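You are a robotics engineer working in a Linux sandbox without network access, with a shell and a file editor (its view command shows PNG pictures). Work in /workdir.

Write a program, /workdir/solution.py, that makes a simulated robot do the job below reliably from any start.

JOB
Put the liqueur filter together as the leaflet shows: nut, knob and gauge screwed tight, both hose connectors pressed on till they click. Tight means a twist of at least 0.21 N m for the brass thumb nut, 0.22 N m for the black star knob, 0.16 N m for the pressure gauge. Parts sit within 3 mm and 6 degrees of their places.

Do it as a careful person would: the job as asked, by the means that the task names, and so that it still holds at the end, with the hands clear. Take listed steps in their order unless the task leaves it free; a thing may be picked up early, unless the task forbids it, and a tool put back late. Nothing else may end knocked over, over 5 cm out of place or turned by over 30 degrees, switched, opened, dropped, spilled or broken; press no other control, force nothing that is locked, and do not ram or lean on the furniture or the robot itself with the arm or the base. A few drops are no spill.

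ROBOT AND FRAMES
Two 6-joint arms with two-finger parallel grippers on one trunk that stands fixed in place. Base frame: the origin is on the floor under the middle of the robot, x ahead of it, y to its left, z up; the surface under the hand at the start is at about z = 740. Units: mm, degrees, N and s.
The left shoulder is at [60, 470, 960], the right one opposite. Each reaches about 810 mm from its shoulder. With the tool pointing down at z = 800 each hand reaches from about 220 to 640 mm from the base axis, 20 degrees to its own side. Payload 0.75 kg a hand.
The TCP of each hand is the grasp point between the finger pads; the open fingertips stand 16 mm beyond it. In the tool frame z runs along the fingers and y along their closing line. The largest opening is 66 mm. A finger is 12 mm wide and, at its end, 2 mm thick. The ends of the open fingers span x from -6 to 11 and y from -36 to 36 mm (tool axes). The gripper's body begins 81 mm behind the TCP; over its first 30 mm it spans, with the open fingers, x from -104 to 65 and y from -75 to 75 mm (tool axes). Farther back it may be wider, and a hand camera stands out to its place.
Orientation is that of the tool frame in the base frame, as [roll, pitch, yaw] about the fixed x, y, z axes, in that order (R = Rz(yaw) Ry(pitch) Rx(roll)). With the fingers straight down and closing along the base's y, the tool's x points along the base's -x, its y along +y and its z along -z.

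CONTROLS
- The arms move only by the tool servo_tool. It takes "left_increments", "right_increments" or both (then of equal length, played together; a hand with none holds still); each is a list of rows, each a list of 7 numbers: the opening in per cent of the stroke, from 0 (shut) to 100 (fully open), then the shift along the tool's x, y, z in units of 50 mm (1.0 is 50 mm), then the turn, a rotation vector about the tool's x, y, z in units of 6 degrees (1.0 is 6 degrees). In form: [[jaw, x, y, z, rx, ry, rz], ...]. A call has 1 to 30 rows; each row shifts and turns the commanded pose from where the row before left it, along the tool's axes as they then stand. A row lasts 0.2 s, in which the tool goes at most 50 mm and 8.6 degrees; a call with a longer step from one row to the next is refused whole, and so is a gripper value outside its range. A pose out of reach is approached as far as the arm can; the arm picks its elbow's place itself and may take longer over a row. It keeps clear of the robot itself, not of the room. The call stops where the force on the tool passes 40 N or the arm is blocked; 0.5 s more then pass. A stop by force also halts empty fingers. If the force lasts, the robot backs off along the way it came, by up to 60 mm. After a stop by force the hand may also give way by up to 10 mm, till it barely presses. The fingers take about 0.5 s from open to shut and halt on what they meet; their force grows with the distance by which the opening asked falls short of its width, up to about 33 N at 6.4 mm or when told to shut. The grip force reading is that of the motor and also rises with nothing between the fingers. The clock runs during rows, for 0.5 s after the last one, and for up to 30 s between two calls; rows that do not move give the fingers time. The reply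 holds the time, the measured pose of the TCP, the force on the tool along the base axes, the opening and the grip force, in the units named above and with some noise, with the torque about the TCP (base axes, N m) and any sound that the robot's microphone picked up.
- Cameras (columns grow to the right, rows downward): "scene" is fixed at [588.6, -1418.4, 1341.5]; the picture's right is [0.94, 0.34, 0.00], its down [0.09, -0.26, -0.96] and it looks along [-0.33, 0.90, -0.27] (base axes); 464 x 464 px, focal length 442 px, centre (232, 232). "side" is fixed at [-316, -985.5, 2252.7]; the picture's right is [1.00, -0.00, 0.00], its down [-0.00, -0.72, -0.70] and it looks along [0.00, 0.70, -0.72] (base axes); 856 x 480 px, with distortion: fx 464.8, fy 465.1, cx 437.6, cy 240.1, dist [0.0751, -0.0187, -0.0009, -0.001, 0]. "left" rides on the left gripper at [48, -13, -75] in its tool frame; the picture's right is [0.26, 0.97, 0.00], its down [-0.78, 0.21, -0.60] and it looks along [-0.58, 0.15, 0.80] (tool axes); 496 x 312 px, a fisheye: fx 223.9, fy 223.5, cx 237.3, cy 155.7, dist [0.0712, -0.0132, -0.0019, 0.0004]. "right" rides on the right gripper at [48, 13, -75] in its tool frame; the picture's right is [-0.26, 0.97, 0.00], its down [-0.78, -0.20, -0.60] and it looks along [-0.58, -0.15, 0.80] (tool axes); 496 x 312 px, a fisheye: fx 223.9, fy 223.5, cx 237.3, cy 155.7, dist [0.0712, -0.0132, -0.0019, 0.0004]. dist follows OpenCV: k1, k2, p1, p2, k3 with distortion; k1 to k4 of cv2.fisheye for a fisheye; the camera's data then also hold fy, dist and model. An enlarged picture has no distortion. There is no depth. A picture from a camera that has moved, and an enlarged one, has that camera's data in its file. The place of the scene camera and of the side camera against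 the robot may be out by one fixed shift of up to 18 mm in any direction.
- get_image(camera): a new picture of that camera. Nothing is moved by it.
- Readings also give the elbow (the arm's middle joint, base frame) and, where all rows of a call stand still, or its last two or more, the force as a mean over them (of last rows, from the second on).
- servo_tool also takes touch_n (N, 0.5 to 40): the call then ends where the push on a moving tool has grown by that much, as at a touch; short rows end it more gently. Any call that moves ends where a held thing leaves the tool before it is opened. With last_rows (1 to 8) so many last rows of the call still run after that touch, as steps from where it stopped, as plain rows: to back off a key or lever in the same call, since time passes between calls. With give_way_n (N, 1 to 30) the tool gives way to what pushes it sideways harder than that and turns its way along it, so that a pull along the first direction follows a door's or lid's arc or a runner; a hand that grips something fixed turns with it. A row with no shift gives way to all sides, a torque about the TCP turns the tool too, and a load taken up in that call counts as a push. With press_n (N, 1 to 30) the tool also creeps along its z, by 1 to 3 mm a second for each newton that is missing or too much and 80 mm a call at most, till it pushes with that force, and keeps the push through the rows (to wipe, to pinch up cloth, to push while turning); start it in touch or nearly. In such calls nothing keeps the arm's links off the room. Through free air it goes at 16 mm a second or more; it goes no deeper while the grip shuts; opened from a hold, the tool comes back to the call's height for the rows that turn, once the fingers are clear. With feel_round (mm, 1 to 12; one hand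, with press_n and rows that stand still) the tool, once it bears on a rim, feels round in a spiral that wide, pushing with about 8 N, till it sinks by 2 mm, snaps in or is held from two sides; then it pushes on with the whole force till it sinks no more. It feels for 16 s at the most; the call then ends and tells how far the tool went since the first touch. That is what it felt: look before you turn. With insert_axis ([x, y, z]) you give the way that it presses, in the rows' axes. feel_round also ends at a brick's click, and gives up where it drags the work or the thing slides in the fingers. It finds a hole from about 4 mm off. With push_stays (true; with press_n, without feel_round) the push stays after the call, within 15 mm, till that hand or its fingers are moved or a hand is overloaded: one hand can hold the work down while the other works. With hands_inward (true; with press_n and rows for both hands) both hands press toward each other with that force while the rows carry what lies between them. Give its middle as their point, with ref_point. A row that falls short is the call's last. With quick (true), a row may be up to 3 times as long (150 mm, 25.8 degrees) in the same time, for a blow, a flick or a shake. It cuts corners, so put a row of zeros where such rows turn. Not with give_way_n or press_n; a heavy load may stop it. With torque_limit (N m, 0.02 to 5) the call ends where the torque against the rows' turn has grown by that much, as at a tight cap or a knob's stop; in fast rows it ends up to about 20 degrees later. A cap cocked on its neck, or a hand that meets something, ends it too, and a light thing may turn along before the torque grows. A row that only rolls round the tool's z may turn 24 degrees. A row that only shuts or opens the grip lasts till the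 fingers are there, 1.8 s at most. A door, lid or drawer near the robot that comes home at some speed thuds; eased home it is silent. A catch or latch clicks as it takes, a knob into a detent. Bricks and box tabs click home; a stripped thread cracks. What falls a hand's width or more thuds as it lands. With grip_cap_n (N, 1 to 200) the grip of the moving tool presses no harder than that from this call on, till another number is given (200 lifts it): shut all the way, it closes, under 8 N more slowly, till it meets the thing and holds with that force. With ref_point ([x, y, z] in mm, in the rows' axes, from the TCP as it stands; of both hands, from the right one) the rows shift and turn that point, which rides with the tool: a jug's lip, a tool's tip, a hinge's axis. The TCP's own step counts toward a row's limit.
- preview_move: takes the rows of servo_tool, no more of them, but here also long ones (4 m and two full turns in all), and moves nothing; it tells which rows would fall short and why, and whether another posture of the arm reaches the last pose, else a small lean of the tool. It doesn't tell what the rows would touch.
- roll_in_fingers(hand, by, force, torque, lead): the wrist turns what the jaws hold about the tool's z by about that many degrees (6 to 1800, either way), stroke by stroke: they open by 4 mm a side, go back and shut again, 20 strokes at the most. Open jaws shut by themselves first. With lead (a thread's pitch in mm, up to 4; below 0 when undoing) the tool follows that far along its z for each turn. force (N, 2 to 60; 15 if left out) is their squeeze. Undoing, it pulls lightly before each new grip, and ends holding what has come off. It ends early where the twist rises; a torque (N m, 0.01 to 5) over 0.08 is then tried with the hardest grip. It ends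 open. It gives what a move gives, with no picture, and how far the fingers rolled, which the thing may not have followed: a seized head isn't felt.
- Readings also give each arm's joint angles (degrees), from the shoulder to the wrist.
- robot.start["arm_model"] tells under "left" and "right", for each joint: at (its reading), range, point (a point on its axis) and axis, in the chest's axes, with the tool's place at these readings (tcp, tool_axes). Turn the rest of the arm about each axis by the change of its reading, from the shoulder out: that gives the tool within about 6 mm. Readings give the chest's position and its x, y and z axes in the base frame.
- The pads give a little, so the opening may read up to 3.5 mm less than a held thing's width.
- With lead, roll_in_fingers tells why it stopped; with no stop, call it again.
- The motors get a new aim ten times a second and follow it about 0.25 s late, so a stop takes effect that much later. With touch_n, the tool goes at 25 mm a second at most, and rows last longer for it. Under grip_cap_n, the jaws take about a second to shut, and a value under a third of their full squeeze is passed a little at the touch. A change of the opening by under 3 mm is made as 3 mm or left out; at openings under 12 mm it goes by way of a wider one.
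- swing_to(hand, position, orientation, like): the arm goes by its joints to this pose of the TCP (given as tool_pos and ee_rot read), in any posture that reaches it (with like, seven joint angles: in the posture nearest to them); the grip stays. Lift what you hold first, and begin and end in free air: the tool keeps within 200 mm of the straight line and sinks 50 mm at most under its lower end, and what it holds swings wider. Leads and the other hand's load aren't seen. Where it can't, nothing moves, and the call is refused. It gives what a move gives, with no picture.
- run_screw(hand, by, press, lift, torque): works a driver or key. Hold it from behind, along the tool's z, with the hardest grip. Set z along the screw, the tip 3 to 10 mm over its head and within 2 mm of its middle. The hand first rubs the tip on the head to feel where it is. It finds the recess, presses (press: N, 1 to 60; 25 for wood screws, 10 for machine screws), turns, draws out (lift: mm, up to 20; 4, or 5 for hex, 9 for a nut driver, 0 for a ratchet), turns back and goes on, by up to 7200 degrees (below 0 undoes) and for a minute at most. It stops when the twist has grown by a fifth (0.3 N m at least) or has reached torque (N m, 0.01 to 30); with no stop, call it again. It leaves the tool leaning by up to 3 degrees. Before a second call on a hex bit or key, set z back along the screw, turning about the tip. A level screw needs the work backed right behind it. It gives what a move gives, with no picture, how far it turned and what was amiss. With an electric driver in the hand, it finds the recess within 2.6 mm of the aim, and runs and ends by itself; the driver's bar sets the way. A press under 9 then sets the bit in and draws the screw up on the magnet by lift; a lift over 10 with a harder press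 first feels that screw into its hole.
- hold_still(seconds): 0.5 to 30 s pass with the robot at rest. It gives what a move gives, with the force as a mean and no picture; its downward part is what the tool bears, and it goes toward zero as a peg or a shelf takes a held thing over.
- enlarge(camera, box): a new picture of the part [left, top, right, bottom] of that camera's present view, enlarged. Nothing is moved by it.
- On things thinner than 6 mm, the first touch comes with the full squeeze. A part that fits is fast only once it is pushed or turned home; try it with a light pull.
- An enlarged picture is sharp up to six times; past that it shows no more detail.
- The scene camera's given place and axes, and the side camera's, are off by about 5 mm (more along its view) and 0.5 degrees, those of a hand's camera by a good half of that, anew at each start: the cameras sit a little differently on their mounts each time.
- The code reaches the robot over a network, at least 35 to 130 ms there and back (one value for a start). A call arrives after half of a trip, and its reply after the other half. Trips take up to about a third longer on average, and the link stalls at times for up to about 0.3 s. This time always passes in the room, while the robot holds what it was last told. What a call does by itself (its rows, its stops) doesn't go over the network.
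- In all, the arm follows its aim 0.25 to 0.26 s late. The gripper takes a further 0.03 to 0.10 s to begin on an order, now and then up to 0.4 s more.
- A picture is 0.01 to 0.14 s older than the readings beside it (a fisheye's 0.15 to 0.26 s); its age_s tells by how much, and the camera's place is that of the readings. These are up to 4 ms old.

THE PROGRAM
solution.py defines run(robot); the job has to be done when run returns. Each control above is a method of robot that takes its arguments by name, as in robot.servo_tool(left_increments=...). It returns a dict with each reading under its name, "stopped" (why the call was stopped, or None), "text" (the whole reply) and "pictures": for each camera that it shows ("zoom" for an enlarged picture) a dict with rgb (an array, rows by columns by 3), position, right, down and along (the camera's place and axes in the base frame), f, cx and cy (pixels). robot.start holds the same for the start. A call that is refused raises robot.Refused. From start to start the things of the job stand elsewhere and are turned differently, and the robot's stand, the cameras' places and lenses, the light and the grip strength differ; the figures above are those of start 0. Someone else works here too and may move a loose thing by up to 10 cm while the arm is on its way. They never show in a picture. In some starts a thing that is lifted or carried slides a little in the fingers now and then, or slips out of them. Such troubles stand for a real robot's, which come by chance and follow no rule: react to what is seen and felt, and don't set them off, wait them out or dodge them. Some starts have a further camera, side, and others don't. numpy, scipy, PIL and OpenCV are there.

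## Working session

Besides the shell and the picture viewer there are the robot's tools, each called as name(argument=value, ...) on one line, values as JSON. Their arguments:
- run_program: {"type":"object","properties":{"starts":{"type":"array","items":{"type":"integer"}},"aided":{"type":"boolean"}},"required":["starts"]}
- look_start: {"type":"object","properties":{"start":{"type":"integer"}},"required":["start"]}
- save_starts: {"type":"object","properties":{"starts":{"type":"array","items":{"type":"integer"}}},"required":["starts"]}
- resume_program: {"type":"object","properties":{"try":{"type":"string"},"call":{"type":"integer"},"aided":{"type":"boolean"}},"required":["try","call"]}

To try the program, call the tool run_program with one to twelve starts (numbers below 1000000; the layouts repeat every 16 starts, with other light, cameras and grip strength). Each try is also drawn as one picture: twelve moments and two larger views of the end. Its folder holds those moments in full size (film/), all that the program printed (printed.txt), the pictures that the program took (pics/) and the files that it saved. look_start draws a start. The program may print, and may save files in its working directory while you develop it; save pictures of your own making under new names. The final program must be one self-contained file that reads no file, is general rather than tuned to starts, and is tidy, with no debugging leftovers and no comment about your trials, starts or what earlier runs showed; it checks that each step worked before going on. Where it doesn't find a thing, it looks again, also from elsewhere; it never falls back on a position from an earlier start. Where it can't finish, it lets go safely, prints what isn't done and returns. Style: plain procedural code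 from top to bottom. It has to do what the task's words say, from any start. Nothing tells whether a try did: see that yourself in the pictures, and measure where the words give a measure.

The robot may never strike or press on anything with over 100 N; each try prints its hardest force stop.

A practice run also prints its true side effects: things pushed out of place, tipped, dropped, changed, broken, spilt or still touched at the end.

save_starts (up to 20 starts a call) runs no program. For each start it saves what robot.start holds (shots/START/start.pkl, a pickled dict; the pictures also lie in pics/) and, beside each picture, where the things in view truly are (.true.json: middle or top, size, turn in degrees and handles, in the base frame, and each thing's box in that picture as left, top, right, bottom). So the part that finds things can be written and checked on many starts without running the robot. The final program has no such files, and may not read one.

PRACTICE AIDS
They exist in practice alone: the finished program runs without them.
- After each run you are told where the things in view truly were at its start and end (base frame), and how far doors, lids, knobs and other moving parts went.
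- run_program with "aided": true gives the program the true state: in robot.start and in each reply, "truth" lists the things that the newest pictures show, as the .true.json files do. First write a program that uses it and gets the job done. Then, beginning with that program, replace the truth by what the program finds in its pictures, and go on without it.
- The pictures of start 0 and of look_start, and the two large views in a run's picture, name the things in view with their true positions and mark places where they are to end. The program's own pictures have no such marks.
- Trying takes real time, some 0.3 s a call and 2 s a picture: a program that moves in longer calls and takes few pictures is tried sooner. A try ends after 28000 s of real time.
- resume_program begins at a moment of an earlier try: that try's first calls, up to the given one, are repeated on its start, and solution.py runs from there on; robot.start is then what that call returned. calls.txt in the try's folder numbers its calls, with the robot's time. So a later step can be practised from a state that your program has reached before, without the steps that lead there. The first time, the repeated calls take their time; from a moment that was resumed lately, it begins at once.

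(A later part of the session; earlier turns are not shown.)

```bash
cd /workdir && cat dev/src/s9_fit.py dev/t_common.py dev/devhooks.py dev/t_full.py dev/mk.sh
```

```text
# ---------------------------------------------------------------- putting a part in its place

def thread_on(arm, site, top, mouth=0.0):
    """Gets the held part's hole over a pin, which it meets at that height: by feel, if it doesn't slip on at once."""
    line_up(arm, site, top + 3.5, mouth)
    if creep(arm, (top - 10 - height(arm, site)) * UP, 1.3, touch_n=7):
        creep(arm, -7 * UP, 1.3)
    if height(arm, site) > top - 3.5 and astray(arm, site, mouth) < 4:
        feel_for_hole(arm)
    return height(arm, site) < top - 2.5 and astray(arm, site, mouth) < 4.5


def slide_down(arm, site, to):
    """Lowers the held part along its pin to a height, or till it bears on something. Tells how far short it stays."""
    lower(arm, site.at(to), 9)
    return height(arm, site) - to


def slide_past(arm, site, top, to):
    """Lowers the held part to a height, past an edge that may hold it up."""
    return slide_down(arm, site, to) < 15 or thread_on(arm, site, top) and slide_down(arm, site, to) < 15


def put_on(arm, site):
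    """Brings the held part down on its pin. Tells whether it went on."""
    kind, seat = arm.held.kind, arm.held.place[2]
    if kind is RING:
        glide(arm, site.at(seat + site.drop + 14), 15)
        line_up(arm, site, seat + site.drop + 4)
        creep(arm, (seat + site.drop - 5 - height(arm, site)) * UP, 1.0, touch_n=7)
        return True
    if kind in (DISC, NUT):
        line_up(arm, site, ROD_TOP + 4, within=1.2)
        return (slide_past(arm, site, ROD_TOP, SHOULDER + 12) and thread_on(arm, site, SHOULDER)
                and slide_down(arm, site, seat + site.drop) < 12)
    if kind is BELL:
        slide_down(arm, site, BOSS + 95)
        line_up(arm, site, BOSS + 86, within=1.0)
        return (slide_past(arm, site, BOSS + 70, ROD_TOP - 84) and thread_on(arm, site, ROD_TOP - 96, 96)
                and slide_down(arm, site, seat - 2) < 7)
    return thread_on(arm, site, ROD_TOP if kind is KNOB else PLATE + 12)


def note_fitted(part, z=None):
    """Keeps track of what is on the base: a part at that height of its pin, or off it."""
    part.fitted, part.at = z is not None, np.array([*part.place[:2], z or 0.0])
    S.stack = 10.0 * sum(known.fitted and known.kind is DISC for known in S.parts)
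    S.bell_on = any(known.fitted and known.kind is BELL for known in S.parts)
    move_base(S.base)


def set_on(grip):
    """Puts the held part on its pin and lets go. Tells whether that could be done with this grip."""
    arm, part = grip.arm, grip.arm.held
    for _ in range(3):
        site = hover(arm, grip)
        if site is None:
            return False
        went_on, z = put_on(arm, site), height(arm, site)
        if went_on:
            note_fitted(part, z if part.kind in (NUT, KNOB, GAUGE, PLUG) else part.place[2])
            let_go(arm, max(40, part.hover - z))
            return True
        rise(arm, part.hover - z, 12)
    return False


def deliver(part):
    """Brings a part from the table to its pin, by way of another grip if need be."""
    for _ in range(5):
        plan = take(part)
        if plan.stop is None and set_on(plan.grip):
            return
        part.shunned += [(plan.grip.arm.name, plan.grip.lean)] * (plan.stop is None)
        put_down(plan.grip.arm, plan.stop)
    raise Trouble("it would not go on")


def see_on_pin(arm, part, heights):
    """A part's pose on the base, looked for at several heights of its pin, and askew."""
    starts = [S.base @ upright([*part.place[:2], z]) for z in heights]
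    askew = pose(about_y(6), [4, 0, 3]) if part.kind is RING else pose(about_y(2.5), [1, 0, 2])
    starts += [starts[0] @ pose(about_z(way), 0) @ askew for way in range(0, 360, 45)]
    pic = closeup(arm, np.vstack([body(part, T) for T in starts]), 10)
    doubt, alike = (3, 3, 8, 1.5, 1.5, 3), part.kind.two_sided
    seen = max((fit_part([pic], part, T, (3, 2, 1.5, 1, 0.7), doubt) for T in starts), key=lambda seen: seen.merit if alike else seen.edges)
    if not alike:
        seen = polish([pic], part, seen, doubt)
    return seen.T if seen.score > 0.36 and (seen.merit > 0.08 if alike else seen.edges > 0.2) else None


def sightings_of(part, above=0.0):
    """A part's pose against its place, as seen from one side after another."""
    arm, seat, cameras = S.busy, part.place[2], []
    marks = body(part, S.base @ upright(part.place))
    for k in range(3):
        if k or length(tool(arm)[:3, 3] - marks.mean(0)) > 170 or clear_view(arm, tool(arm), marks, photo(arm)) < 0.7:
            arm = look_down_on(marks, 120, S.arms, cameras) or arm
        cameras.append((tool(arm) @ eye(arm))[:3, 3])
        sight_base(arm)
        T = see_on_pin(arm, part, np.arange(seat, seat + above + 5, 4))
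        if T is not None:
            yield inverse(S.base @ upright(part.place)) @ T


def sits_right(part, above=0.0):
    """Looks whether a part sits in its place, or on its pin at most that far above it."""
    return any(length(off[:2, 3]) < 3 and -4 < off[2, 3] < 3.5 + above and angle(off[:3, 2], UP) < 5 + above / 2
               for off in sightings_of(part, above))


def nudge(ring, side):
    """Pushes the ring against the boss from one side, with the shut fingers."""
    room, tips = surroundings(ring), np.array([[x, y, 16] for x in (-3.5, 7.5) for y in (-2.5, 2.5)])
    corners = pose(pointing(np.repeat(HEADINGS, 7), np.tile([-50, -35, -20, 0, 20, 35, 50], len(HEADINGS))), 0)
    reach = carry(corners, tips)
    middle = reach.mean(1)
    poses = shifted(corners, S.base[:3, 3] - middle + side * (29 - ((reach - middle[:, None]) @ side).min(1))[:, None])
    poses[:, 2, 3] = S.base[2, 3] + ring.place[2] + 3 - reach[..., 2].min(1)
    best = cheapest([Bag(arm=arm, width=2, cost=0) for arm in S.arms], lambda grip: best_way(
        grip, room, poses, lambda poses: [poses] + [shifted(poses, 13 * side + up * UP) for up in (0, 20, 45)], [(0, 3, 0)]))
    if best is None:
        raise Trouble("no way was found to push it into its seat")
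    arm, end = best.grip.arm, best.ways[0].T
    take_turn(arm)
    arm.jaw = 0.0
    travel(arm, shifted(end, 13 * side + 45 * UP))
    glide(arm, shifted(end, 13 * side), 8)
    settle(arm, shifted(end, 13 * side), 1.5, high=1.0, axis=UP)
    glide(arm, end, 2, free=False, touch_n=8)
    glide(arm, shifted(end, 13 * side + 45 * UP), 12)


def seat_ring(ring):
    """Pushes the ring over while it hangs on the boss."""
    for _ in range(4):
        off = next(sightings_of(ring), None)
        if off is None:
            break
        low_side = off[:3, 3] + 25 * off[:3, 2]
        if length(low_side[:2]) < 2.4 and off[2, 3] < 2.5:
            return
        nudge(ring, S.base[:3, :3] @ unit(low_side * [1, 1, 0]))
    raise Trouble("it doesn't go into its seat")


# ---------------------------------------------------------------- screwing and pressing

def way_in(grip, room, poses):
    return best_way(grip, room, poses, lambda poses: [backed(poses, back) for back in (0, 12, 30, LOOK)], ((16, 3, 0), (LET_GO, 2, 2)))


def plan_turning(part):
    """The grip with which a part on its thread is best turned, the run of headings and the way in."""
    room, T, best = surroundings(part), S.base @ upright(part.place), None
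    for least, extra in ((4.5, 0), (1.5, 4)):
        for lean in (0, 8, -8, 16, -16, 24, -24, 34, -34, 45, -45):
            for arm in S.arms:
                cost = extra + abs(lean) / 6 + 2 * bool(lean)
                if best is None or best.cost > cost:
                    grip = grip_at(arm, *part.kind.regrip, lean, ahead=abs(lean) / 20)
                    first, last = turning_arc(arm, room, T, grip.G, grip.width, least)
                    way = last - first > 20 and way_in(grip, room, around(T, grip.G, np.arange(first, last + 1, 3)))
                    if way and (best is None or best.cost > cost + 250 / (last - first - 12)):
                        best = Bag(grip=grip, first=first, last=last, way=way, cost=cost + 250 / (last - first - 12))
    if best is None:
        raise Trouble("no way was found to turn it")
    return best


def reach_round(part, grip, way, z=None):
    """Brings the open fingers round a part on its pin, as if it were at that height. Gives the pose they are set for."""
    arm, seat, before = grip.arm, part.place[2], S.base
    take_turn(arm)
    arm.jaw = way.opening
    travel(arm, backed(way.T, LOOK), rest=3)
    sight_base(arm)
    goal = S.base @ inverse(before) @ way.T
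    if gap(goal, way.T)[0] > 8:
        raise Trouble("the base has moved")
    glide(arm, backed(goal, 25), rest=3)
    T = see_on_pin(arm, part, (seat, seat + 4, seat + 8))
    if T is None:
        raise Trouble("it isn't on its pin")
    held_at = carry(T, grip.z * UP)
    T = pose(S.base[:3, :3], [*held_at[:2], T[2, 3] if z is None else S.base[2, 3] + z])
    goal = nearest_turn(T, grip.G, goal)
    glide(arm, goal, 7)
    return T


def turn(arm, grip, degrees, pace, **options):
    """Turns the hand clockwise, as seen from above, about the axis of the part between its fingers."""
    here, steps = tool(arm), np.linspace(0, degrees, int(abs(degrees) / pace) + 2)[1:]
    if grip.lean == 0:
        return send(arm, [arm.aim @ pose(about_z(step), 0) for step in steps], **options)
    centre = carry(here, grip.G[:3, 3])
    return follow(arm, [joints_for(arm, turned(here, about_z(-step), centre)) for step in steps], rest=0, free=False, **options)


def twist(arm, grip):
    """The clockwise twist on the part between the fingers, with the joints' friction in it."""
    lever, axis = arm.read[:3, :3] @ grip.G[:3, 3], arm.read[:3, :3] @ grip.G[:3, 2]
    return (arm.torque - np.cross(lever, arm.force) / 1000) @ axis


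def tighten(arm, grip, run, need, idle):
    """Turns on in small steps, that far at most. Tells whether the twist, less the idle one, rose well over what is needed."""
    twists = []
    for _ in range(int(min(run, 45) / 2.5)):
        turn(arm, grip, 2.5, 3)
        twists.append(twist(arm, grip) - idle)
        if len(twists) > 1 and min(twists[-2:]) > 1.3 * need + 0.02:
            return True
    return len(twists) > 8 and np.median(twists[-5:]) > 1.15 * need


def screw(part):
    """Turns a part down its thread, stroke by stroke, till it is tight under two separate grips."""
    plan = plan_turning(part)
    grip, arm = plan.grip, plan.grip.arm
    seat = reach_round(part, grip, plan.way, part.place[2])
    set_jaw(arm, grip.width + LET_GO)

    def run_left():
        return (bearing((inverse(seat) @ tool(arm) @ grip.G)[:3, 0]) - plan.first + 10) % 360 - 10

    idles, total, snug, firm = [0.08], 0.0, False, 0
    while firm < 2 and total < 3300:
        turn(arm, grip, run_left() - (min(plan.last - plan.first, 70 if snug else 360)), 8 if grip.lean else 22)
        settle(arm, around(seat, grip.G, np.array([plan.first + run_left()]))[0], 1.0)
        set_jaw(arm, 0, 3)
        if not holding(arm, grip):
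            raise Trouble("it isn't between the fingers")
        bear(arm, 4, 0.9)
        run = run_left()
        if snug or turn(arm, grip, run, 6 if grip.lean else 12, torque_limit=0.1):
            tight = tighten(arm, grip, run_left() + 4, part.kind.tight, np.median(idles))
            snug, firm = tight or not snug or twist(arm, grip) > np.median(idles) + 0.08, tight * (firm + 1)
        else:
            idles.append(np.clip(twist(arm, grip), 0.04, 0.14))
        total += max(run - run_left(), 20)
        bear(arm, 0, 0.9)
        set_jaw(arm, grip.width + LET_GO)
    leave(arm)
    if firm < 2:
        raise Trouble("it did not get tight")
    note_fitted(part, part.place[2])


def press_home(part):
    """Takes a connector by its barb and pushes straight down, harder and harder, till it clicks."""
    room = surroundings(part)
    options = [grip_at(arm, *PLUG.regrip, lean) for lean in (0, 10, -10, 20, -20, 30, -30, 45) for arm in S.arms]
    best = cheapest(options, lambda grip: way_in(grip, room, around(part.T, grip.G)))
    if best is None:
        raise Trouble("no way was found to press it on")
    grip, arm = best.grip, best.grip.arm
    T = reach_round(part, grip, best.ways[0])
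    settle(arm, nearest_turn(T, grip.G, tool(arm)), 1.0)
    set_jaw(arm, 0, 4)
    if not holding(arm, grip):
        raise Trouble("it isn't between the fingers")
    barb, clicks = carry(inverse(tool(arm)) @ T, grip.z * UP) * [1, 0, 1], S.clicks
    steer(arm, barb, carry(S.base, part.place), 0.7, tries=3)
    for push in (6, 10, 14, 18, 22, 25, 28, 31, 33, 34, 34):
        if S.clicks > clicks or bear(arm, push):
            break
    relax(arm)
    steer(arm, barb, carry(S.base, part.place), 1.0, tries=2)
    set_jaw(arm, grip.width + LET_GO)
    leave(arm)
    if S.clicks == part.clicks:
        raise Trouble("it did not click")
    note_fitted(part, part.place[2])


# ---------------------------------------------------------------- the job

def free_hands():
    """Puts down whatever is held and gets the working hand clear."""
    arm = S.busy
    if arm and arm.held:
        lift_clear(arm, 20)
        put_down(arm)
    elif arm:
        relax(arm)
        set_jaw(arm, max(arm.width + LET_GO * (arm.jaw < arm.width - 1 or arm.jaw == 0), arm.jaw))
        leave(arm)


def take_stock(part):
    """After a trouble: finds out anew where the base is, and whether the part is on its pin."""
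    x, y = S.base[:2, 3]
    find_base([(x, y)] + BASE_PLACES)
    if part.fitted or part.T is None and part.near is not None and length(part.near[:2] - carry(S.base, part.place)[:2]) < 45:
        loose = 8.0 * (part.kind in (NUT, KNOB, GAUGE, PLUG))
        note_fitted(part, part.place[2] + loose / 2)
        if not sits_right(part, loose):
            part.T, part.near = None, carry(S.base, part.place)
            note_fitted(part)


def fit_in(part):
    if not part.fitted:
        part.clicks = S.clicks
        deliver(part)
    if part.kind is RING:
        seat_ring(part)
    elif part.kind is PLUG:
        press_home(part)
    elif part.kind in (NUT, KNOB, GAUGE):
        screw(part)
    if not sits_right(part):
        raise Trouble("it doesn't sit in its place")


def persist(step, mend, *things):
    """Tries a step several times over, and sets things straight between the tries."""
    for tries_left in range(5, -1, -1):
        try:
            if tries_left < 5:
                free_hands()
                mend(*things)
            return step(*things)
        except (Trouble, S.robot.Refused):
            if not tries_left:
                raise


def get_ready():
    find_base(BASE_PLACES)
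    calibrate()
    survey(overlook())
    for part in S.parts:
        if part.T is None and part.kind is BELL:
            find_again(part, None)


def stand_clear():
    free_hands()
    for arm in S.arms:
        park(arm)


def run(robot):
    begin(robot)
    to_do = list(S.parts)
    try:
        persist(get_ready, lambda: None)
        while to_do:
            persist(fit_in, take_stock, to_do[0])
            to_do.pop(0)
    except (Trouble, robot.Refused) as trouble:
        print("Not done: %s (%s)." % (", ".join(part.name for part in to_do), trouble))
    try:
        persist(stand_clear, lambda: None)
    except (Trouble, robot.Refused) as trouble:
        print("The hands are not clear (%s)." % trouble)
def true_on_base(part):
    if not S.truth0: return
    T=peek(S.base[:3,3]+UP*80,110) or []; B=[t for t in T if t['name']=='filter base']; c=[t for t in T if t['name']==part.name]
    if B and c:
        M=inverse(base_pose(*B[0]['centre'][:2],B[0]['yaw'])); t=min(c,key=lambda t:length(carry(M,t['centre'])-part.place-UP*5))
        log('TRUE',part.name,(carry(M,t['centre'])-UP*part.kind.bulk[-1][1]/2).round(1),'tilt',t['tilt'],'yaw',t['yaw'],'base',B[0]['centre'],B[0]['yaw'])
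    else: log('TRUE',part.name,'not seen')
def idx(part): return [p is part for p in S.parts].index(True)
def hook(name,after=None,before=None):
    G=globals(); f0=G[name]
    def w(*a,**k):
        if before: before(*a)
        r=f0(*a,**k)
        if after: after(r,*a)
        return r
    G[name]=w
def _ti(s,*a): Exception.__init__(s,*a); log('TROUBLE',*a,_chain())
Trouble.__init__=_ti
real_run=run
def hooks():
    trace()
    def done(r,part):
        true_on_base(part); k=idx(part); log('DONE',k,part.name,round(S.reply['t'])); S.next=k+1; save_state(str(k+1))
    hook('fit_in',done)
    def seen(T,arm,part,hs):
        log('PIN',part.name,f'm{BEST[0]:.2f} s{BEST[1]:.2f}',None if T is None else ((carry(inverse(S.base),T[:3,3])-part.place).round(1),round(angle(T[:3,2],UP),1)),'' if T is None else err(part,T)); shot('pin',part.kind.shape,T)
    hook('see_on_pin',seen)
    hook('put_on',lambda r,arm,site:(log('PUT',r,round(height(arm,site),1),'drop',site.drop),true_on_base(arm.held)))
    hook('plan_turning',lambda p,part:log('TURN',p.grip.arm.name,p.grip.lean,p.first,p.last))
    def tw(r,arm,grip):
        extra=''
        if S.truth0 and 'tighten' in _chain()+_sys._getframe(2).f_code.co_name:
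            part=S.parts[S.next]; T=peek(S.base[:3,3]+UP*80,110) or []; c=[t for t in T if t['name']==part.name]; B=[t for t in T if t['name']=='filter base']
            if c and B: extra='yaw %.0f z %.0f base %.0f'%(c[0]['yaw'],c[0]['centre'][2],B[0]['yaw'])
        log('TWIST %.2f'%r,'q6 %.2f'%(-arm.torque@arm.read[:3,2]),'hand %.1f'%bearing((tool(arm)@grip.G)[:3,0]),'T',arm.torque,'F',arm.force,extra)
    hook('twist',tw)
    hook('tighten',lambda r,arm,grip,run,need,idle:log('TIGHT',r,round(run),round(idle,2)))
    hook('find_again',lambda r,part,near:log('FOUND',part.name,middle_of(part).round(),part.T[:3,2].round(2)))
    hook('nudge',lambda r,ring,side:(log('NUDGE',S.base[:3,:3].T@side),true_on_base(ring)))
    hook('deliver',lambda r,part:save_state('on%d'%idx(part)))
def _begin(robot,b=begin):
    b(Counted(robot)); S.fixed={k:{a:b for a,b in v.items() if a!='rgb'} for k,v in robot.start['pictures'].items()}
    S.truth0=robot.start.get('truth'); S.next=0
def full(robot):
    globals()['begin']=_begin
    def ready(r):
        log('SURVEY',S.reply['t'],[p.name for p in S.parts if p.T is None]); save_state('0'); hooks()
    hook('get_ready',ready)
    real_run(robot); log('END',S.reply['t'])
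def resume(robot,path,upto=14):
    load_state(robot,path); hooks()
    for part in S.parts[S.next:upto]: persist(fit_in,take_stock,part)
    persist(stand_clear,lambda:None); log('END',S.reply['t'])
import pickle, time, os
np.set_printoptions(suppress=True, precision=2, linewidth=200)
def log(*a): print(*a, file=open('log.txt','a'))
def truth(name, reply=None):
    return [t for t in (reply or S.robot.start)['truth'] if t['name'] == name]
def slim(pic):
    return {k: (v.name if k == 'arm' else v) for k, v in vars(pic).items() if k not in ('soft', 'covered', 'tone')}
class Counted:
    def __init__(s, robot, n=0): s.r, s.n, s.start = robot, n, robot.start
    def __getattr__(s, k):
        f = getattr(s.r, k)
        if k == 'Refused': return f
        def g(*a, **o):
            s.n += 1
            s.last = f(*a, **o)
            return s.last
        return g
def save_state(tag):
    d = {k: v for k, v in vars(S).items() if k not in ('robot', 'last')}
    pickle.dump((d, S.robot.n), open('state_%s.pkl' % tag, 'wb')); log('STATE', tag, 'call', S.robot.n)
def load_state(robot, path):
    d, n = pickle.load(open('/workdir/runs/' + path, 'rb')); vars(S).update(d); S.robot = Counted(robot, n)
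    for p, q in zip(S.parts, list_parts()): p.kind, p.place, p.hover, p.shunned = q.kind, q.place, q.hover, []
KEPT = []
def keep(tag, pic, **more):
    n = len(KEPT); KEPT.append(tag)
    pickle.dump(dict(slim(pic), tag=tag, fix=pic.arm.fix.copy(), mount=pic.arm.mount, truth=S.reply.get('truth'), **more), open('k%03d_%s.pkl' % (n, tag), 'wb'))
    return pic
def say(tag, arm):
    r = S.reply
    log(tag, 'n', S.robot.n, 't', r['t'], 'stop', r['stopped'], 'pos', tool(arm)[:3, 3], 'F', arm.force, 'T', arm.torque, 'w', arm.width, 'g', r[arm.name + '_gripper_force'],
        {k: v for k, v in r.items() if not k.startswith(('left', 'right', 'chest')) and k not in ('t', 'stopped', 'text', 'pictures', 'truth', 'arm_model')} or '')
def peek(point, half=60, cam='scene'):
    c = S.fixed[cam]; d = np.array(point, float) - c['position']; z = d @ c['along']
    u, v, h = c['cx'] + c['f'] * (d @ c['right']) / z, c['cy'] + c['f'] * (d @ c['down']) / z, max(c['f'] * half / z, 25)
    r = S.robot.enlarge(camera=cam, box=[int(u - h), int(v - h), int(u + h), int(v + h)])
    return r.get('truth')
import sys as _sys
def _chain():
    f=_sys._getframe(2); names=[]
    while f and len(names)<4:
        n=f.f_code.co_name
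        if n not in ('follow','w','run','<module>','persist','_ti','full','resume','<lambda>'): names.append(n)
        if n=='run': break
        f=f.f_back
    return '<'.join(names[:3])
def truth_of(part,near):
    c=[t for t in (S.reply.get('truth') or []) if t['name']==part.name]
    return min(c,key=lambda t:length(t['centre']-near)) if c else None
def trace():
    G=globals(); s0=send
    def w(arm,aims,**o):
        try: r=s0(arm,aims,**o)
        except Trouble: log('SLIP',S.reply['stopped'],arm.width,S.reply.get('heard'),tool(arm)[:3,3].round()); raise
        R=S.reply; T=tool(arm)
        more={k:v for k,v in R.items() if not k.startswith(('left','right','chest')) and k not in ('t','stopped','text','pictures','truth','arm_model')}
        loc=carry(inverse(S.base),(T@arm.G if arm.held else T)[:3,3]) if S.base is not None else T[:3,3]
        log(f"  {S.robot.n} {R['t']:.0f}s {arm.name[0]} {_chain()} r{len(aims)} {'P' if arm.held else 'T'}{loc.round(1)} F{arm.force.round(0)} Tz{arm.torque@T[:3,2]:.2f} w{arm.width}",(r or '').replace('stopped in ','')[:90],{k:v for k,v in more.items() if not k.startswith('stop')} or '')
        return r
    G['send']=w
    c0=closeup
    def c(arm,points,margin=6):
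        p=c0(arm,points,margin); S.last=p; S.tr=S.robot.last.get('truth') or []; S.lastn=S.robot.n; return p
    G['closeup']=c
    def wrap_(name,after):
        f0=G[name]
        def w(*a,**k):
            r=f0(*a,**k); after(r,*a); return r
        G[name]=w
    def err(part,T):
        c=[t for t in S.tr if t['name']==part.name]; B=[t for t in S.tr if t['name']=='filter base']
        if not c: return ''
        t=min(c,key=lambda t:length(t['centre']-middle_of(part,T))); out=f"err{(middle_of(part,T)-t['centre']).round(1)} tilt {angle(T[:3,2],UP):.1f}/{t['tilt']}"
        if B: out+=f" true on base {carry(inverse(base_pose(*B[0]['centre'][:2],B[0]['yaw'])),t['centre']).round(1)}"
        return out
    def shot(tag,shape,T):
        p=S.last; im=np.ascontiguousarray(np.clip(p.rgb*1.2,0,255).astype(np.uint8))
        if T is not None:
            for u in outline(p,shape,T)[1]: cv2.circle(im,(int((u[0]-.5)*16),int((u[1]-.5)*16)),12,(0,255,0),-1,cv2.LINE_AA,4)
        cv2.imwrite('o%04d_%s.jpg'%(S.lastn,tag),im[...,::-1])
        pickle.dump(dict(pic=dict(slim(p),rgb=cv2.imencode('.png',p.rgb)[1]),arm=dict(vars(p.arm),open_view=None,held=p.arm.held and S.parts.index(p.arm.held) if 0 else None),T=T,truth=S.tr,base=S.base,boards=S.boards,stack=S.stack,bell=S.bell_on,
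            parts=[q.T for q in S.parts],held=[k for k,q in enumerate(S.parts) if q is p.arm.held]),open('o%04d_%s.p'%(S.lastn,tag),'wb'))
    G['shot']=shot; G['err']=err
    f0=fit_part; best=[0,0,0]
    def fp(*a):
        r=f0(*a)
        if best[2]!=S.robot.n: best[:]=0,0,S.robot.n
        if r.merit>best[0]: best[:2]=r.merit,r.score
        return r
    G['fit_part']=fp; G['BEST']=best
    def a1(r,arm,part): log(f'LOOK {part.name} m{best[0]:.2f} s{best[1]:.2f}', 'GONE' if r is None else f'moved{(middle_of(part,r)-middle_of(part)).round(1)} '+err(part,r)); shot('look',part.kind.shape,r)
    wrap_('look_closely',a1)
    def a2(r,arm): log(f'HAND {r} m{best[0]:.2f} s{best[1]:.2f} G{middle_of(arm.held,arm.G).round(1)} ax{arm.G[:3,2].round(3)}',err(arm.held,tool(arm)@arm.G)); shot('hand',arm.held.kind.shape,arm.G)
    wrap_('look_in_hand',a2)
    def a3(r,arm):
        B=[t for t in S.tr if t['name']=='filter base']
        log('BASE',None if r is None else (r[:3,3].round(1),round(bearing(r[:,0]),1),r[:2,2].round(3)),B and (B[0]['centre'],B[0]['yaw'])); shot('base',base_shape(True,S.stack,S.bell_on),r)
    wrap_('sight_base',a3)
    def a4(r,part,*a): log(f"PLAN {part.name} {r.grip.arm.name} lean {r.grip.lean} z{r.grip.z} open {r.ways[0].opening} cost {r.cost:.1f} stop {None if r.stop is None else (r.stop[:3,3].round(),r.stop[:3,2].round(1))}")
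    wrap_('plan_carry',a4)
JL=[]
def record():
    G=globals(); s0=send
    def w(arm,aims,**o):
        q0,a0=arm.q.copy(),backward(arm,arm.aim); r=s0(arm,aims,**o)
        JL.append(dict(arm=arm.name,q0=q0,a0=a0,aims=backward(arm,np.array(aims)),q=arm.q.copy(),stop=r,held=arm.held and arm.held.kind.name,t=S.reply['t'],F=arm.force,T=arm.torque,o=o,chain=_chain()))
        pickle.dump(JL,open('joints.pkl','wb')); return r
    G['send']=w
def run(robot): full(robot)
#!/bin/bash
cd /workdir; cat dev/t_common.py $1 > /tmp/t.py; python3 dev/build.py /tmp/t.py; python3 -m py_compile solution.py
```

```bash
cd /workdir && cat dev/src/s5_parts.py dev/src/s6_plan.py
```

```text
# ---------------------------------------------------------------- the loose parts

BOARD, LOOK, LET_GO = 9.0, 65.0, 9.0
BOARDS = [((125, 120), []), ((125, 85), [(x, y) for x in (-82, 82) for y in (-40, 40)])]


def lathe(rims, walls, solids):
    """A round part's edges: rims (z, radius), walls (z0, z1, r0, r1) and solids (z0, z1, radius)."""
    return shape_of([(0, 0, *rim) for rim in rims], [(0, 0, *wall) for wall in walls], (), [(0, 0, *s) for s in solids])


def knob_shape():
    shape = lathe((), (), [(5.9, 17.8, 17.1), (17.8, 20.8, 14.4)])
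    lobes = 1 + 0.05 * np.cos(np.radians(36 * np.arange(60)))
    rims = [circle(r * lobes, z, 60) for z, r in ((5.9, 18.05), (17.8, 18.0), (20.8, 15.2))]
    shape.points = np.vstack(rims)
    shape.tangents = np.vstack([unit(np.roll(rim, -1, 0) - np.roll(rim, 1, 0)) for rim in rims])
    return shape


def washer_skin(height, inner, outer):
    faces = [(z, inner + share * (outer - inner), facing, None) for z, facing in ((height, 90), (0, -90)) for share in (0.3, 0.75)]
    return faces + [(height / 2, outer, 0, None)]


# bulk: round sections (z0, z1, radius). skin: rings (z, radius, upward slant of the normal, colour if not the part's own).
# signs: patches of colour that give it away (colour, height over the table, radius, z in the part).
# holds: (z, width, offset from the axis, least and most lean, cost). drops: by how much it may be let go above its place.
# regrip: z and width of the hold by which it is screwed or pressed home. tight: the twist that it needs.
RING = Bag(name="ring", shape=lathe([(7.5, 29.6), (8, 24.3), (0.5, 23.65)], [], []), bulk=[(0, 8, 30)],
           skin=washer_skin(8, 24, 30), signs=[(None, 12, 30, 4)], two_sided=True, drops=range(6, 17, 2),
           holds=[(z, 6, side * 27, 0, 50, cost) for z, cost in ((6.5, 0), (8.0, 1), (9.5, 4)) for side in (1, -1)])
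DISC = Bag(name="disc", shape=lathe([(9.7, 21.8), (0.3, 21.8), (10, 6.45)], [(1, 9, 21.85, 21.85)], [(0, 9.7, 21.75)]), bulk=[(0, 10, 22)],
           skin=washer_skin(10, 6.4, 22), signs=[(None, 15, 22, 7)], two_sided=True, drops=range(2, 71, 6),
           holds=[(6.5, 44, 0, 0, 50, 0), (8.0, 44, 0, 0, 50, 0.5), (9.5, 44, 0, 0, 50, 2)])
NUT = Bag(name="nut", shape=lathe([(13, 15.6), (13, 6.3), (0.7, 16)], [(1, 12, 16, 16)], [(0, 12.8, 15.7)]), bulk=[(0, 13, 16)],
          skin=washer_skin(13, 6.4, 16), signs=[(None, 17, 16, 9)], two_sided=True, drops=(4,),
          holds=[(7.5, 32, 0, 0, 50, 0), (10.0, 32, 0, 0, 50, 0.5)], regrip=(10.0, 32), tight=0.21)
BELL = Bag(name="bell", shape=lathe([(110.5, 14), (110.55, 3.6), (95.3, 14), (92.95, 28.55), (90, 28.6), (4.5, 28.65), (0, 28.5)],
                                    [(96, 110, 14, 14), (5, 89, 28.5, 28.5)], [(90, 110.5, 14), (90, 92.95, 28.55)]),
           bulk=[(0, 93, 28.6), (93, 111, 14)],
           skin=[(111, 10, 90, "steel"), (107, 14, 0, "steel"), (100, 14, 0, "steel"), (94, 19, 75, "steel"), (92, 26, 60, "steel")]
           + [(z, 28.6, 0, "glass") for z in (16, 36, 56, 76)] + [(2.5, 28.6, 0, "steel")],
           signs=[("steel", 104, 28, 96), ("glass", 34, 32, 48)], two_sided=False, drops=(0,),
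           holds=[(103.0, 28, 0, 0, 30, 0), (105.5, 28, 0, 0, 60, 0.5), (62.0, 57, 0, 55, 135, 3)])
KNOB = Bag(name="knob", shape=knob_shape(), bulk=[(0, 6, 13), (6, 21, 19)],
           skin=[(21, 6, 90, None), (21, 14, 80, None), (16, 18, 0, None), (8, 18, 0, None), (5.7, 16, -90, None), (0, 8, -90, "brass")],
           signs=[(None, 22, 18, 14)], two_sided=False, drops=(3,),
           holds=[(12.0, 35.5, 0, 0, 135, 0), (15.0, 35.5, 0, 0, 50, 0.5)], regrip=(14.0, 36.5), tight=0.22)
GAUGE = Bag(name="gauge", shape=lathe([(31.8, 17.75), (31.1, 19.45), (15.5, 19.9), (0, 9.9)], [(15.5, 30, 19.85, 19.85), (0, 15, 9.9, 9.9)],
                                      [(15.5, 31.1, 19.6), (0, 15.5, 9.9)]), bulk=[(0, 15, 10), (15, 32, 20)],
            skin=[(32, 9, 90, "steel"), (32, 16.5, 90, "steel"), (32, 18, 90, "steel"), (25, 20, 5, "steel"), (3, 10, -25, "brass"), (9, 10, -35, "brass")],
            signs=[("white", 36, 19, 30), ("brass", 24, 10, 6)], two_sided=False, drops=(2,),
            holds=[(23.0, 40, 0, 0, 135, 0), (27.0, 40, 0, 0, 60, 0.5)], regrip=(24.0, 40), tight=0.16)
PLUG = Bag(name="plug", shape=lathe([(0, 10.9), (0, 7.1), (22, 8), (45, 4.0), (45, 2.9)],
                                    [(0, 19, 10.9, 10.9), (19, 22, 10.9, 8), (24, 31, 5.3, 4.1), (31, 38, 5.3, 4.1), (38, 45, 5.3, 4.1)],
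                                    [(0, 19, 10.9), (19, 22, 8), (22, 45, 4.1)]), bulk=[(0, 20, 11), (20, 45, 5)],
           skin=[(2, 10.9, 0, None), (10, 10.9, 0, None), (17, 10.9, 0, None), (21, 8.5, 60, None)] + [(z, 4, 0, "steel") for z in (28, 35, 42)],
           signs=[(None, 18, 12, 10)], two_sided=False, drops=(0,),
           holds=[(11.0, 22, 0, 0, 135, 0), (14.0, 22, 0, 0, 65, 0.5)], regrip=(28.0, 10))


def list_parts():
    """The parts in the leaflet's order, each with its place on the base and the height from which it goes on."""
    rows = [("red seal ring", RING, "coral", (0, 0, PLATE + 2), ROD_TOP + 12)]
    for k, colour in enumerate(("sky", "brown", "sky", "yellow", "sky", "white", "sky")):
        name = "blue spacer disc" if colour == "sky" else colour + " filter pad"
        rows.append((name, DISC, colour, (0, 0, BOSS + 10 * k), ROD_TOP + 12))
    rows += [("brass thumb nut", NUT, "brass", (0, 0, BOSS + 70), ROD_TOP + 12),
             ("clear filter bell", BELL, "steel", (0, 0, PLATE + 10), ROD_TOP + 12),
             ("black star knob", KNOB, "black", (0, 0, PLATE + 121), ROD_TOP + 12),
             ("pressure gauge", GAUGE, "white", (*STUD, PLATE + 2), PLATE + 35)]
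    rows += [(colour + " hose connector", PLUG, colour, (*NIPPLE[colour], PLATE + 2), PLATE + 35) for colour in NIPPLE]
    return [Bag(name=name, kind=kind, colour=colour, place=np.array(place, float), hover=hover, T=None, near=None, fitted=False, shunned=[])
            for name, kind, colour, place, hover in rows]
# ---------------------------------------------------------------- room to move

def surface(bulk):
    """Points all over a stack of round sections (z0, z1, radius)."""
    rings = [circle(r, z, 3 + r) for z0, z1, r in bulk for z in np.linspace(z0, z1, int(2 + (z1 - z0) / 7))]
    return np.vstack(rings + [circle(r / 2, z1, 5) for _, z1, r in bulk if r > 9])


def flat_blocks():
    """The boards and the base's plate, each as its pose, half length, half width and height."""
    return [(board.T, *board.half, BOARD) for board in S.boards] + ([] if S.base is None else [(S.base, 90, 57.5, PLATE)])


def surroundings(without=None):
    """What the hands have to keep off: points on the parts and on the pins and pegs, and blocks."""
    points = [carry(part.T, surface(part.kind.bulk)) for part in S.parts if part is not without and part.T is not None]
    points += [carry(board.T, surface([(BOARD, BOARD + 9, 3.5)]) + [x, y, 0]) for board in S.boards for x, y in board.pegs]
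    blocks = flat_blocks() + [(upright([-40, 0, TABLE]), 215, 580, 95)]
    if any(part.T is None and part.kind is BELL for part in S.parts):
        blocks.append((upright([450, 0, TABLE]), 260, 900, ROD_TOP + 5))
    if S.base is not None:
        blocks += [(S.base @ pose(about_z(way), 0), 21.3, 8.8, BOSS) for way in range(0, 180, 45)]
        points.append(carry(S.base, surface([(BOSS, SHOULDER, 4.8), (SHOULDER, ROD_TOP, 2.7)])))
        points += [carry(S.base, surface([(PLATE + 4, PLATE + 12, 4.7)]) + [x, y, 0]) for x, y in (STUD, *NIPPLE.values())]
    return Bag(points=np.vstack(points + [np.zeros((0, 3))]), blocks=blocks)


def outside(*overs):
    """Distance from a box, given by how far a point lies beyond each pair of its faces."""
    return np.sqrt(sum(np.maximum(over, 0) ** 2 for over in overs)) + np.minimum(np.maximum.reduce(overs), 0)


def off_hand(arm, p, inner, outer):
    """Distance of points (tool frame) from the hand, with the fingers anywhere between two openings."""
    x, y, z = p[..., 0], abs(p[..., 1]), p[..., 2]
    back = 16 - z
    finger = outside(abs(back - 48) - 48, 0.94 * (abs(x - 2) - np.clip(6 + 0.365 * back, 6, 30)),
                     np.maximum(inner / 2 - y, 0.96 * (y - outer / 2 - np.clip(2.5 + 0.28 * back, 2.5, 22))))
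    rail = outside(abs(x) - 21, y - 75, abs(z + 94) - 13)
    wrist = outside(abs(x + 10) - 45, y - 35, abs(z + 175) - 70)
    camera = length(p - np.float32([53, -14.5 * arm.side, -82])) - 12.5
    stalk = outside(abs(x - 35) - 15, y - 18, abs(z + 92) - 6)
    dummy = outside(abs(0.906 * (x + 87.4) - 0.423 * (z + 115)) - 21, y - 21, abs(0.423 * (x + 87.4) + 0.906 * (z + 115)) - 12)
    return np.minimum.reduce([finger, rail, wrist, camera, stalk, dummy])


def hand_points(arm, inner, outer):
    """Points along the hand's edges."""
    points = [[2 + a * min(6 + 0.365 * back, 30), b * y, 16 - back] for back in (0, 4, 9, 15, 24, 40, 63)
              for y in (inner / 2, outer / 2 + 2.5 + 0.28 * back) for a in (1, -1) for b in (1, -1)]
    points += [[x, y, z] for x in (21, -21) for y in (-75, -38, 0, 38, 75) for z in (-81, -107)]
    points += [[x, y, z] for x, z in ((-101.5, -96), (-111.5, -117), (35, -150), (35, -235), (-45, -235)) for y in (-21, 21)]
    return np.vstack([points, [53, -14.5 * arm.side, -82] + 12.5 * unit([[1, 0, 0], [1, 0, 0.5], [1, 0, 1], [0.5, 0, 1], [0, 0, 1]])])


def off_blocks(room, p):
    high, short = p[..., 2] - TABLE, np.interp(p[..., 1], GRID[0, :, 1], S.back) - 6 - p[..., 0]
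    gaps = [high, outside(short, high - 92), np.maximum(short, 0.45 * high + 0.9 * short), 740 - p[..., 0]]
    for T, half_x, half_y, top in room.blocks:
        local = (p - T[:3, 3]) @ T[:3, :3]
        gaps.append(outside(abs(local[..., 0]) - half_x, abs(local[..., 1]) - half_y, local[..., 2] - top))
    return np.minimum.reduce(gaps)


def clearance(arm, room, poses, inner, outer):
    """The least gap around the hand at each pose. Fingertips may come closer to a flat top than the rest."""
    edges = hand_points(arm, inner, outer)
    gaps = (off_blocks(room, carry(poses, edges)) + np.clip(edges[:, 2] / 8 + 1, -4, 3)).min(-1)
    centres = backed(poses, 70)[:, :3, 3]
    low, high = centres.min(0) - 150, centres.max(0) + 150
    near = room.points[((room.points > low) & (room.points < high)).all(1)]
    if len(near):
        gaps = np.minimum(gaps, off_hand(arm, carry(inverse(poses), near).astype(np.float32), inner, outer).min(-1))
    return gaps


def path_cost(arm, room, path, inner, outer, least=4.0):
    """Rates several candidate paths at once; path holds one stack of poses for each of their stations."""
    joints = joints_for(arm, np.array(path))
    cost = strain(joints).max(0) + np.where(np.ptp(joints, axis=0)[:, 3:].max(1) > 60, np.inf, 0)
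    gaps = np.full(len(cost), np.inf)
    for poses in path:
        live = np.isfinite(cost) & (gaps >= least)
        if live.any():
            gaps[live] = np.minimum(gaps[live], clearance(arm, room, poses[live], inner, outer))
    return np.where(gaps >= least, cost + (np.maximum(11 - gaps, 0) / 4.5) ** 2, np.inf)


def load_clearance(room, kind, poses):
    """The least gap around a carried part at each of its poses."""
    gaps = off_blocks(room, carry(poses, surface(kind.bulk))).min(-1)
    if len(room.points):
        local = carry(inverse(poses), room.points)
        for z0, z1, r in kind.bulk:
            gaps = np.minimum(gaps, outside(length(local[..., :2]) - r, abs(local[..., 2] - (z0 + z1) / 2) - (z1 - z0) / 2).min(-1))
    return gaps


def travel(arm, goal, **options):
    """Goes to a pose in free air by the joints, arching as high over the things on the table as is needed."""
    room, start, end = surroundings(arm.held), arm.q, joints_for(arm, goal)
    share = np.linspace(0, 1, 201)[:, None]
    best = None
    for lift in (0, 4, 8, 13, 19, 26, 34):
        ramp = min(0.3, lift / (2 * lift + abs(end - start)[:3].max() + 1e-6)) + 1e-6
        path = (start + (end - start) * np.clip((share - 0.7 * ramp) / (1 - 1.4 * ramp), 0, 1)
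                + lift * np.clip(np.minimum(share, 1 - share) / ramp, 0, 1) * [0, -1, 0.55, 0, 0.3, 0])
        path = np.clip(path, np.minimum(JOINT_LOW, np.minimum(start, end)), np.maximum(JOINT_HIGH, np.maximum(start, end)))
        poses = forward(arm, path[::4] + arm.fix[:6])
        gaps = clearance(arm, room, poses, arm.width, arm.width)
        if arm.held:
            gaps = np.minimum(gaps, load_clearance(room, arm.held.kind, poses @ arm.G))
        away = [length(poses[:, :3, 3] - poses[k, :3, 3]) for k in (0, -1)]
        spare = (gaps - np.minimum(25, np.minimum(gaps[0] + 0.1 * away[0], gaps[-1] + 0.1 * away[1]) - 4)).min()
        if best is None or spare > best[0]:
            best = spare, path
        if spare >= 0:
            break
    if best[0] < -15:
        raise Trouble("no free way was found for the arm")
    poses, joints, last = forward(arm, best[1]), [], arm.read
    for k in range(1, len(poses)):
        far, wide = gap(last, poses[k + 1]) if k + 1 < len(poses) else (99, 99)
        if far > (30 if arm.held else 38) or wide > 7:
            joints.append(best[1][k])
            last = poses[k]
    return follow(arm, joints, 45.0, **options)


def park(arm):
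    goal = pose(pointing(0, 5), [290, 500 * arm.side, 1010])
    if gap(tool(arm), goal)[0] > 40:
        travel(arm, goal, rest=0)


def take_turn(arm):
    """Gets the other hand out of the way."""
    S.busy = other(arm)
    park(other(arm))
    S.busy = arm


# ---------------------------------------------------------------- choosing grips

HEADINGS = np.arange(0.0, 360.0, 7.5)
DETOUR = 8.0


def grip_at(arm, z, width, lean, aside=0.0, ahead=2.0, cost=0.0):
    """A way to hold a part. G is the part's pose in the tool's frame."""
    R = pointing(0, lean)
    return Bag(arm=arm, G=inverse(pose(R, [0, 0, z] - R @ [ahead, aside * arm.side, 12])), lean=lean, z=z, width=width, cost=cost)


def grips(kind):
    """Ways to hold a part, best first. A camera that looks along a part's axis can't tell its tilt."""
    found = []
    for arm in S.arms:
        for z, width, aside, least, most, cost in kind.holds:
            for lean in np.arange(-most, most + 1, 5.0):
                blind = 0 if kind in (RING, DISC) else 2.5 * np.exp(-((lean + 38) / 25) ** 2)
                if least <= abs(lean) and (abs(lean) < 70 or lean % 15 == 0):
                    found.append(grip_at(arm, z, width, lean, aside, cost=cost + blind + 0.01 * np.clip(lean, 0, 50)))
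    return sorted(found, key=lambda grip: grip.cost + abs(grip.lean) / 10)


def around(T, G, headings=HEADINGS):
    """Tool poses that hold a round part at T, from all sides."""
    return T @ pose(about_z(headings), 0) @ inverse(G)


def best_way(grip, room, poses, stations, openings):
    """The best of several tool poses, each with a path through the stations. Upright and level hands are preferred.

    openings lists by how much the fingers open beyond the part, with the least gap allowed and a cost."""
    tilt = 180 - tilt_of(poses)
    cost = np.where((tilt < 92) & (abs(poses[:, 2, 1]) < 0.6), (tilt / 31) ** 2 + (poses[:, 2, 1] / 0.25) ** 2, np.inf)
    poses, cost, best = poses[np.isfinite(cost)], cost[np.isfinite(cost)], None
    for play, least, extra in openings:
        if len(poses) and (best is None or best.cost > cost.min() + extra + 2):
            opening = min(grip.width + play, STROKE)
            total = path_cost(grip.arm, room, stations(poses), grip.width - 2, opening, least) + cost + extra
            if total.min() < (best.cost if best else np.inf):
                best = Bag(T=poses[total.argmin()], cost=total.min(), opening=opening)
    return best


def way_to_take(part, T, grip, room):
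    headings = (60 * np.arange(6)[:, None] + [-8, 0, 8]).ravel() if part.kind is KNOB else HEADINGS
    return best_way(grip, room, around(T, grip.G, headings), lambda poses: [backed(poses, back) for back in (0, 12, 30, LOOK)]
                    + [shifted(poses, up * UP) for up in (20, 55)], ((20, 4, 0), (12, 3, 1.5), (7, 0.5, 4)))


def way_to_put(T, rise, grip, G, room, least=4.0):
    """The best way to lower a held part to T from that far above, let go of it and come back up."""
    return best_way(grip, room, around(T, G), lambda poses: [shifted(poses, up * UP) for up in np.linspace(0, rise, int(2 + rise / 14))],
                    [(LET_GO, least, 0)])


def way_to_fit(part, grip, G, room, least=4.0):
    """As way_to_put, at the part's place on the base; a part on the rod may be let go above its place."""
    x, y, z = part.place
    best = None
    for drop in part.kind.drops:
        if drop == part.kind.drops[0] or z + drop < SHOULDER - 14:
            way = way_to_put(S.base @ upright([x, y, z + drop]), part.hover - z - drop, grip, G, room, least)
            if way and (best is None or way.cost + drop / 25 < best.cost):
                best = Bag(T=way.T, cost=way.cost + drop / 25, drop=drop)
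            elif best:
                break
    return best


def turning_arc(arm, room, T, G, width, least):
    """The longest run of headings over which the hand can turn a part at T, keeping that far off other things."""
    headings = np.arange(0.0, 360.0, 3.0)
    poses = around(T, G, headings)
    cost = path_cost(arm, room, [poses, shifted(poses, -2 * UP), shifted(poses, 15 * UP)], width - 2, width + LET_GO, least)
    q = joints_for(arm, poses)
    linked = np.isfinite(cost + np.roll(cost, 1)) & (abs(q - np.roll(q, 1, 0)).max(1) < 12)
    best, run = (0, 0), 0
    for k in range(2 * len(headings)):
        run = min(run + 1, len(headings) - 1) if linked[k % len(headings)] else 0
        best = max(best, (run, k))
    return 3.0 * best[1] - 3.0 * best[0], 3.0 * best[1]


def cheapest(options, *legs):
    """The grip for which all legs together cost least, with the way for each leg."""
    best = None
    for grip in options:
        ways, cost = [], grip.cost
        for leg in legs:
            if cost < (best.cost if best else np.inf):
                ways.append(leg(grip))
                cost += ways[-1].cost if ways[-1] else np.inf
        if cost < (best.cost if best else np.inf):
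            best = Bag(grip=grip, ways=ways, cost=cost, stop=None)
    return best


def remembered(leg):
    known = {}
    return lambda grip: known[id(grip)] if id(grip) in known else known.setdefault(id(grip), leg(grip))


def free_spots(room, radius):
    """Flat, open places on the table or a board, the handiest for both arms first."""
    spots = GRID[::3, ::3].reshape(-1, 3).copy()
    space = CELL * cv2.distanceTransform(np.pad(np.uint8(S.bare), 1), cv2.DIST_L2, 5)[1:-1:3, 1:-1:3].ravel() - 10
    for T, half_x, half_y, top in flat_blocks():
        local = abs(carry(inverse(T), spots))
        beyond = outside(local[:, 0] - half_x, local[:, 1] - half_y)
        if top == BOARD:
            spots[beyond < 0, 2] += BOARD
            beyond = np.where(abs(beyond) > radius + 6, 40 + abs(beyond), 0)
        space = np.minimum(space, beyond)
    space = np.minimum(space, length(spots[:, None, :2] - room.points[::4, :2]).min(1))
    reach = np.max([length(spots[:, :2] - arm.shoulder[:2]) for arm in S.arms], axis=0)
    cost = np.where((space > radius + 16) & (spots[:, 0] > 260) & (reach < 950), reach - 2 * np.minimum(space - radius, 60), np.inf)
    chosen = []
    for k in np.argsort(cost):
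        if np.isfinite(cost[k]) and len(chosen) < 8 and all(length(spots[k] - spot) > 75 for spot in chosen):
            chosen.append(spots[k])
    return chosen


def stops_for(part, room):
    """Poses in which a part may be put down to be taken anew: standing, or if it doesn't stand now, lying any way round."""
    radius, height = max(r for _, _, r in part.kind.bulk), part.kind.bulk[-1][1]
    stops = [[upright(spot)] for spot in free_spots(room, radius)]
    if part.T[2, 2] < 0.5 and not part.kind.two_sided:
        stops += [[pose(about_z(way) @ about_y(90), spot + radius * UP) @ upright(-height / 2 * UP) for way in range(0, 360, 30)]
                  for spot in free_spots(room, max(radius, 0.45 * height))]
    return stops


def plan_carry(part):
    """How to take a part and where to bring it: to its place, or to a spot from where another grip gets it there."""
    room, options = surroundings(part), grips(part.kind)
    take = remembered(lambda grip: way_to_take(part, part.T, grip, room))
    fit_on = remembered(lambda grip: way_to_fit(part, grip, grip.G, room))
    for grip in options:
        grip.cost += 3 * part.shunned.count((grip.arm.name, grip.lean))
    best = cheapest(options, take, fit_on)
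    if best and best.cost < DETOUR + 4:
        return best
    fallback, tried = None, 0
    for stops in stops_for(part, room):
        if tried >= 3:
            break
        worked = False
        for stop in stops:
            second = cheapest([grip for grip in options if abs(grip.lean) <= 90], lambda grip: way_to_take(part, stop, grip, room), fit_on)
            first = (second or not fallback) and cheapest(options, take, lambda grip: way_to_put(stop, 40, grip, grip.G, room))
            if first:
                first.stop, first.cost = stop, first.cost + (second.cost if second else np.inf) + DETOUR
                fallback, worked = fallback or first, worked or bool(second)
                if second and (not best or first.cost < best.cost):
                    best = first
        tried += worked
    if not (best or fallback):
        raise Trouble("no way was found to take it and bring it to its place")
    return best or fallback
```

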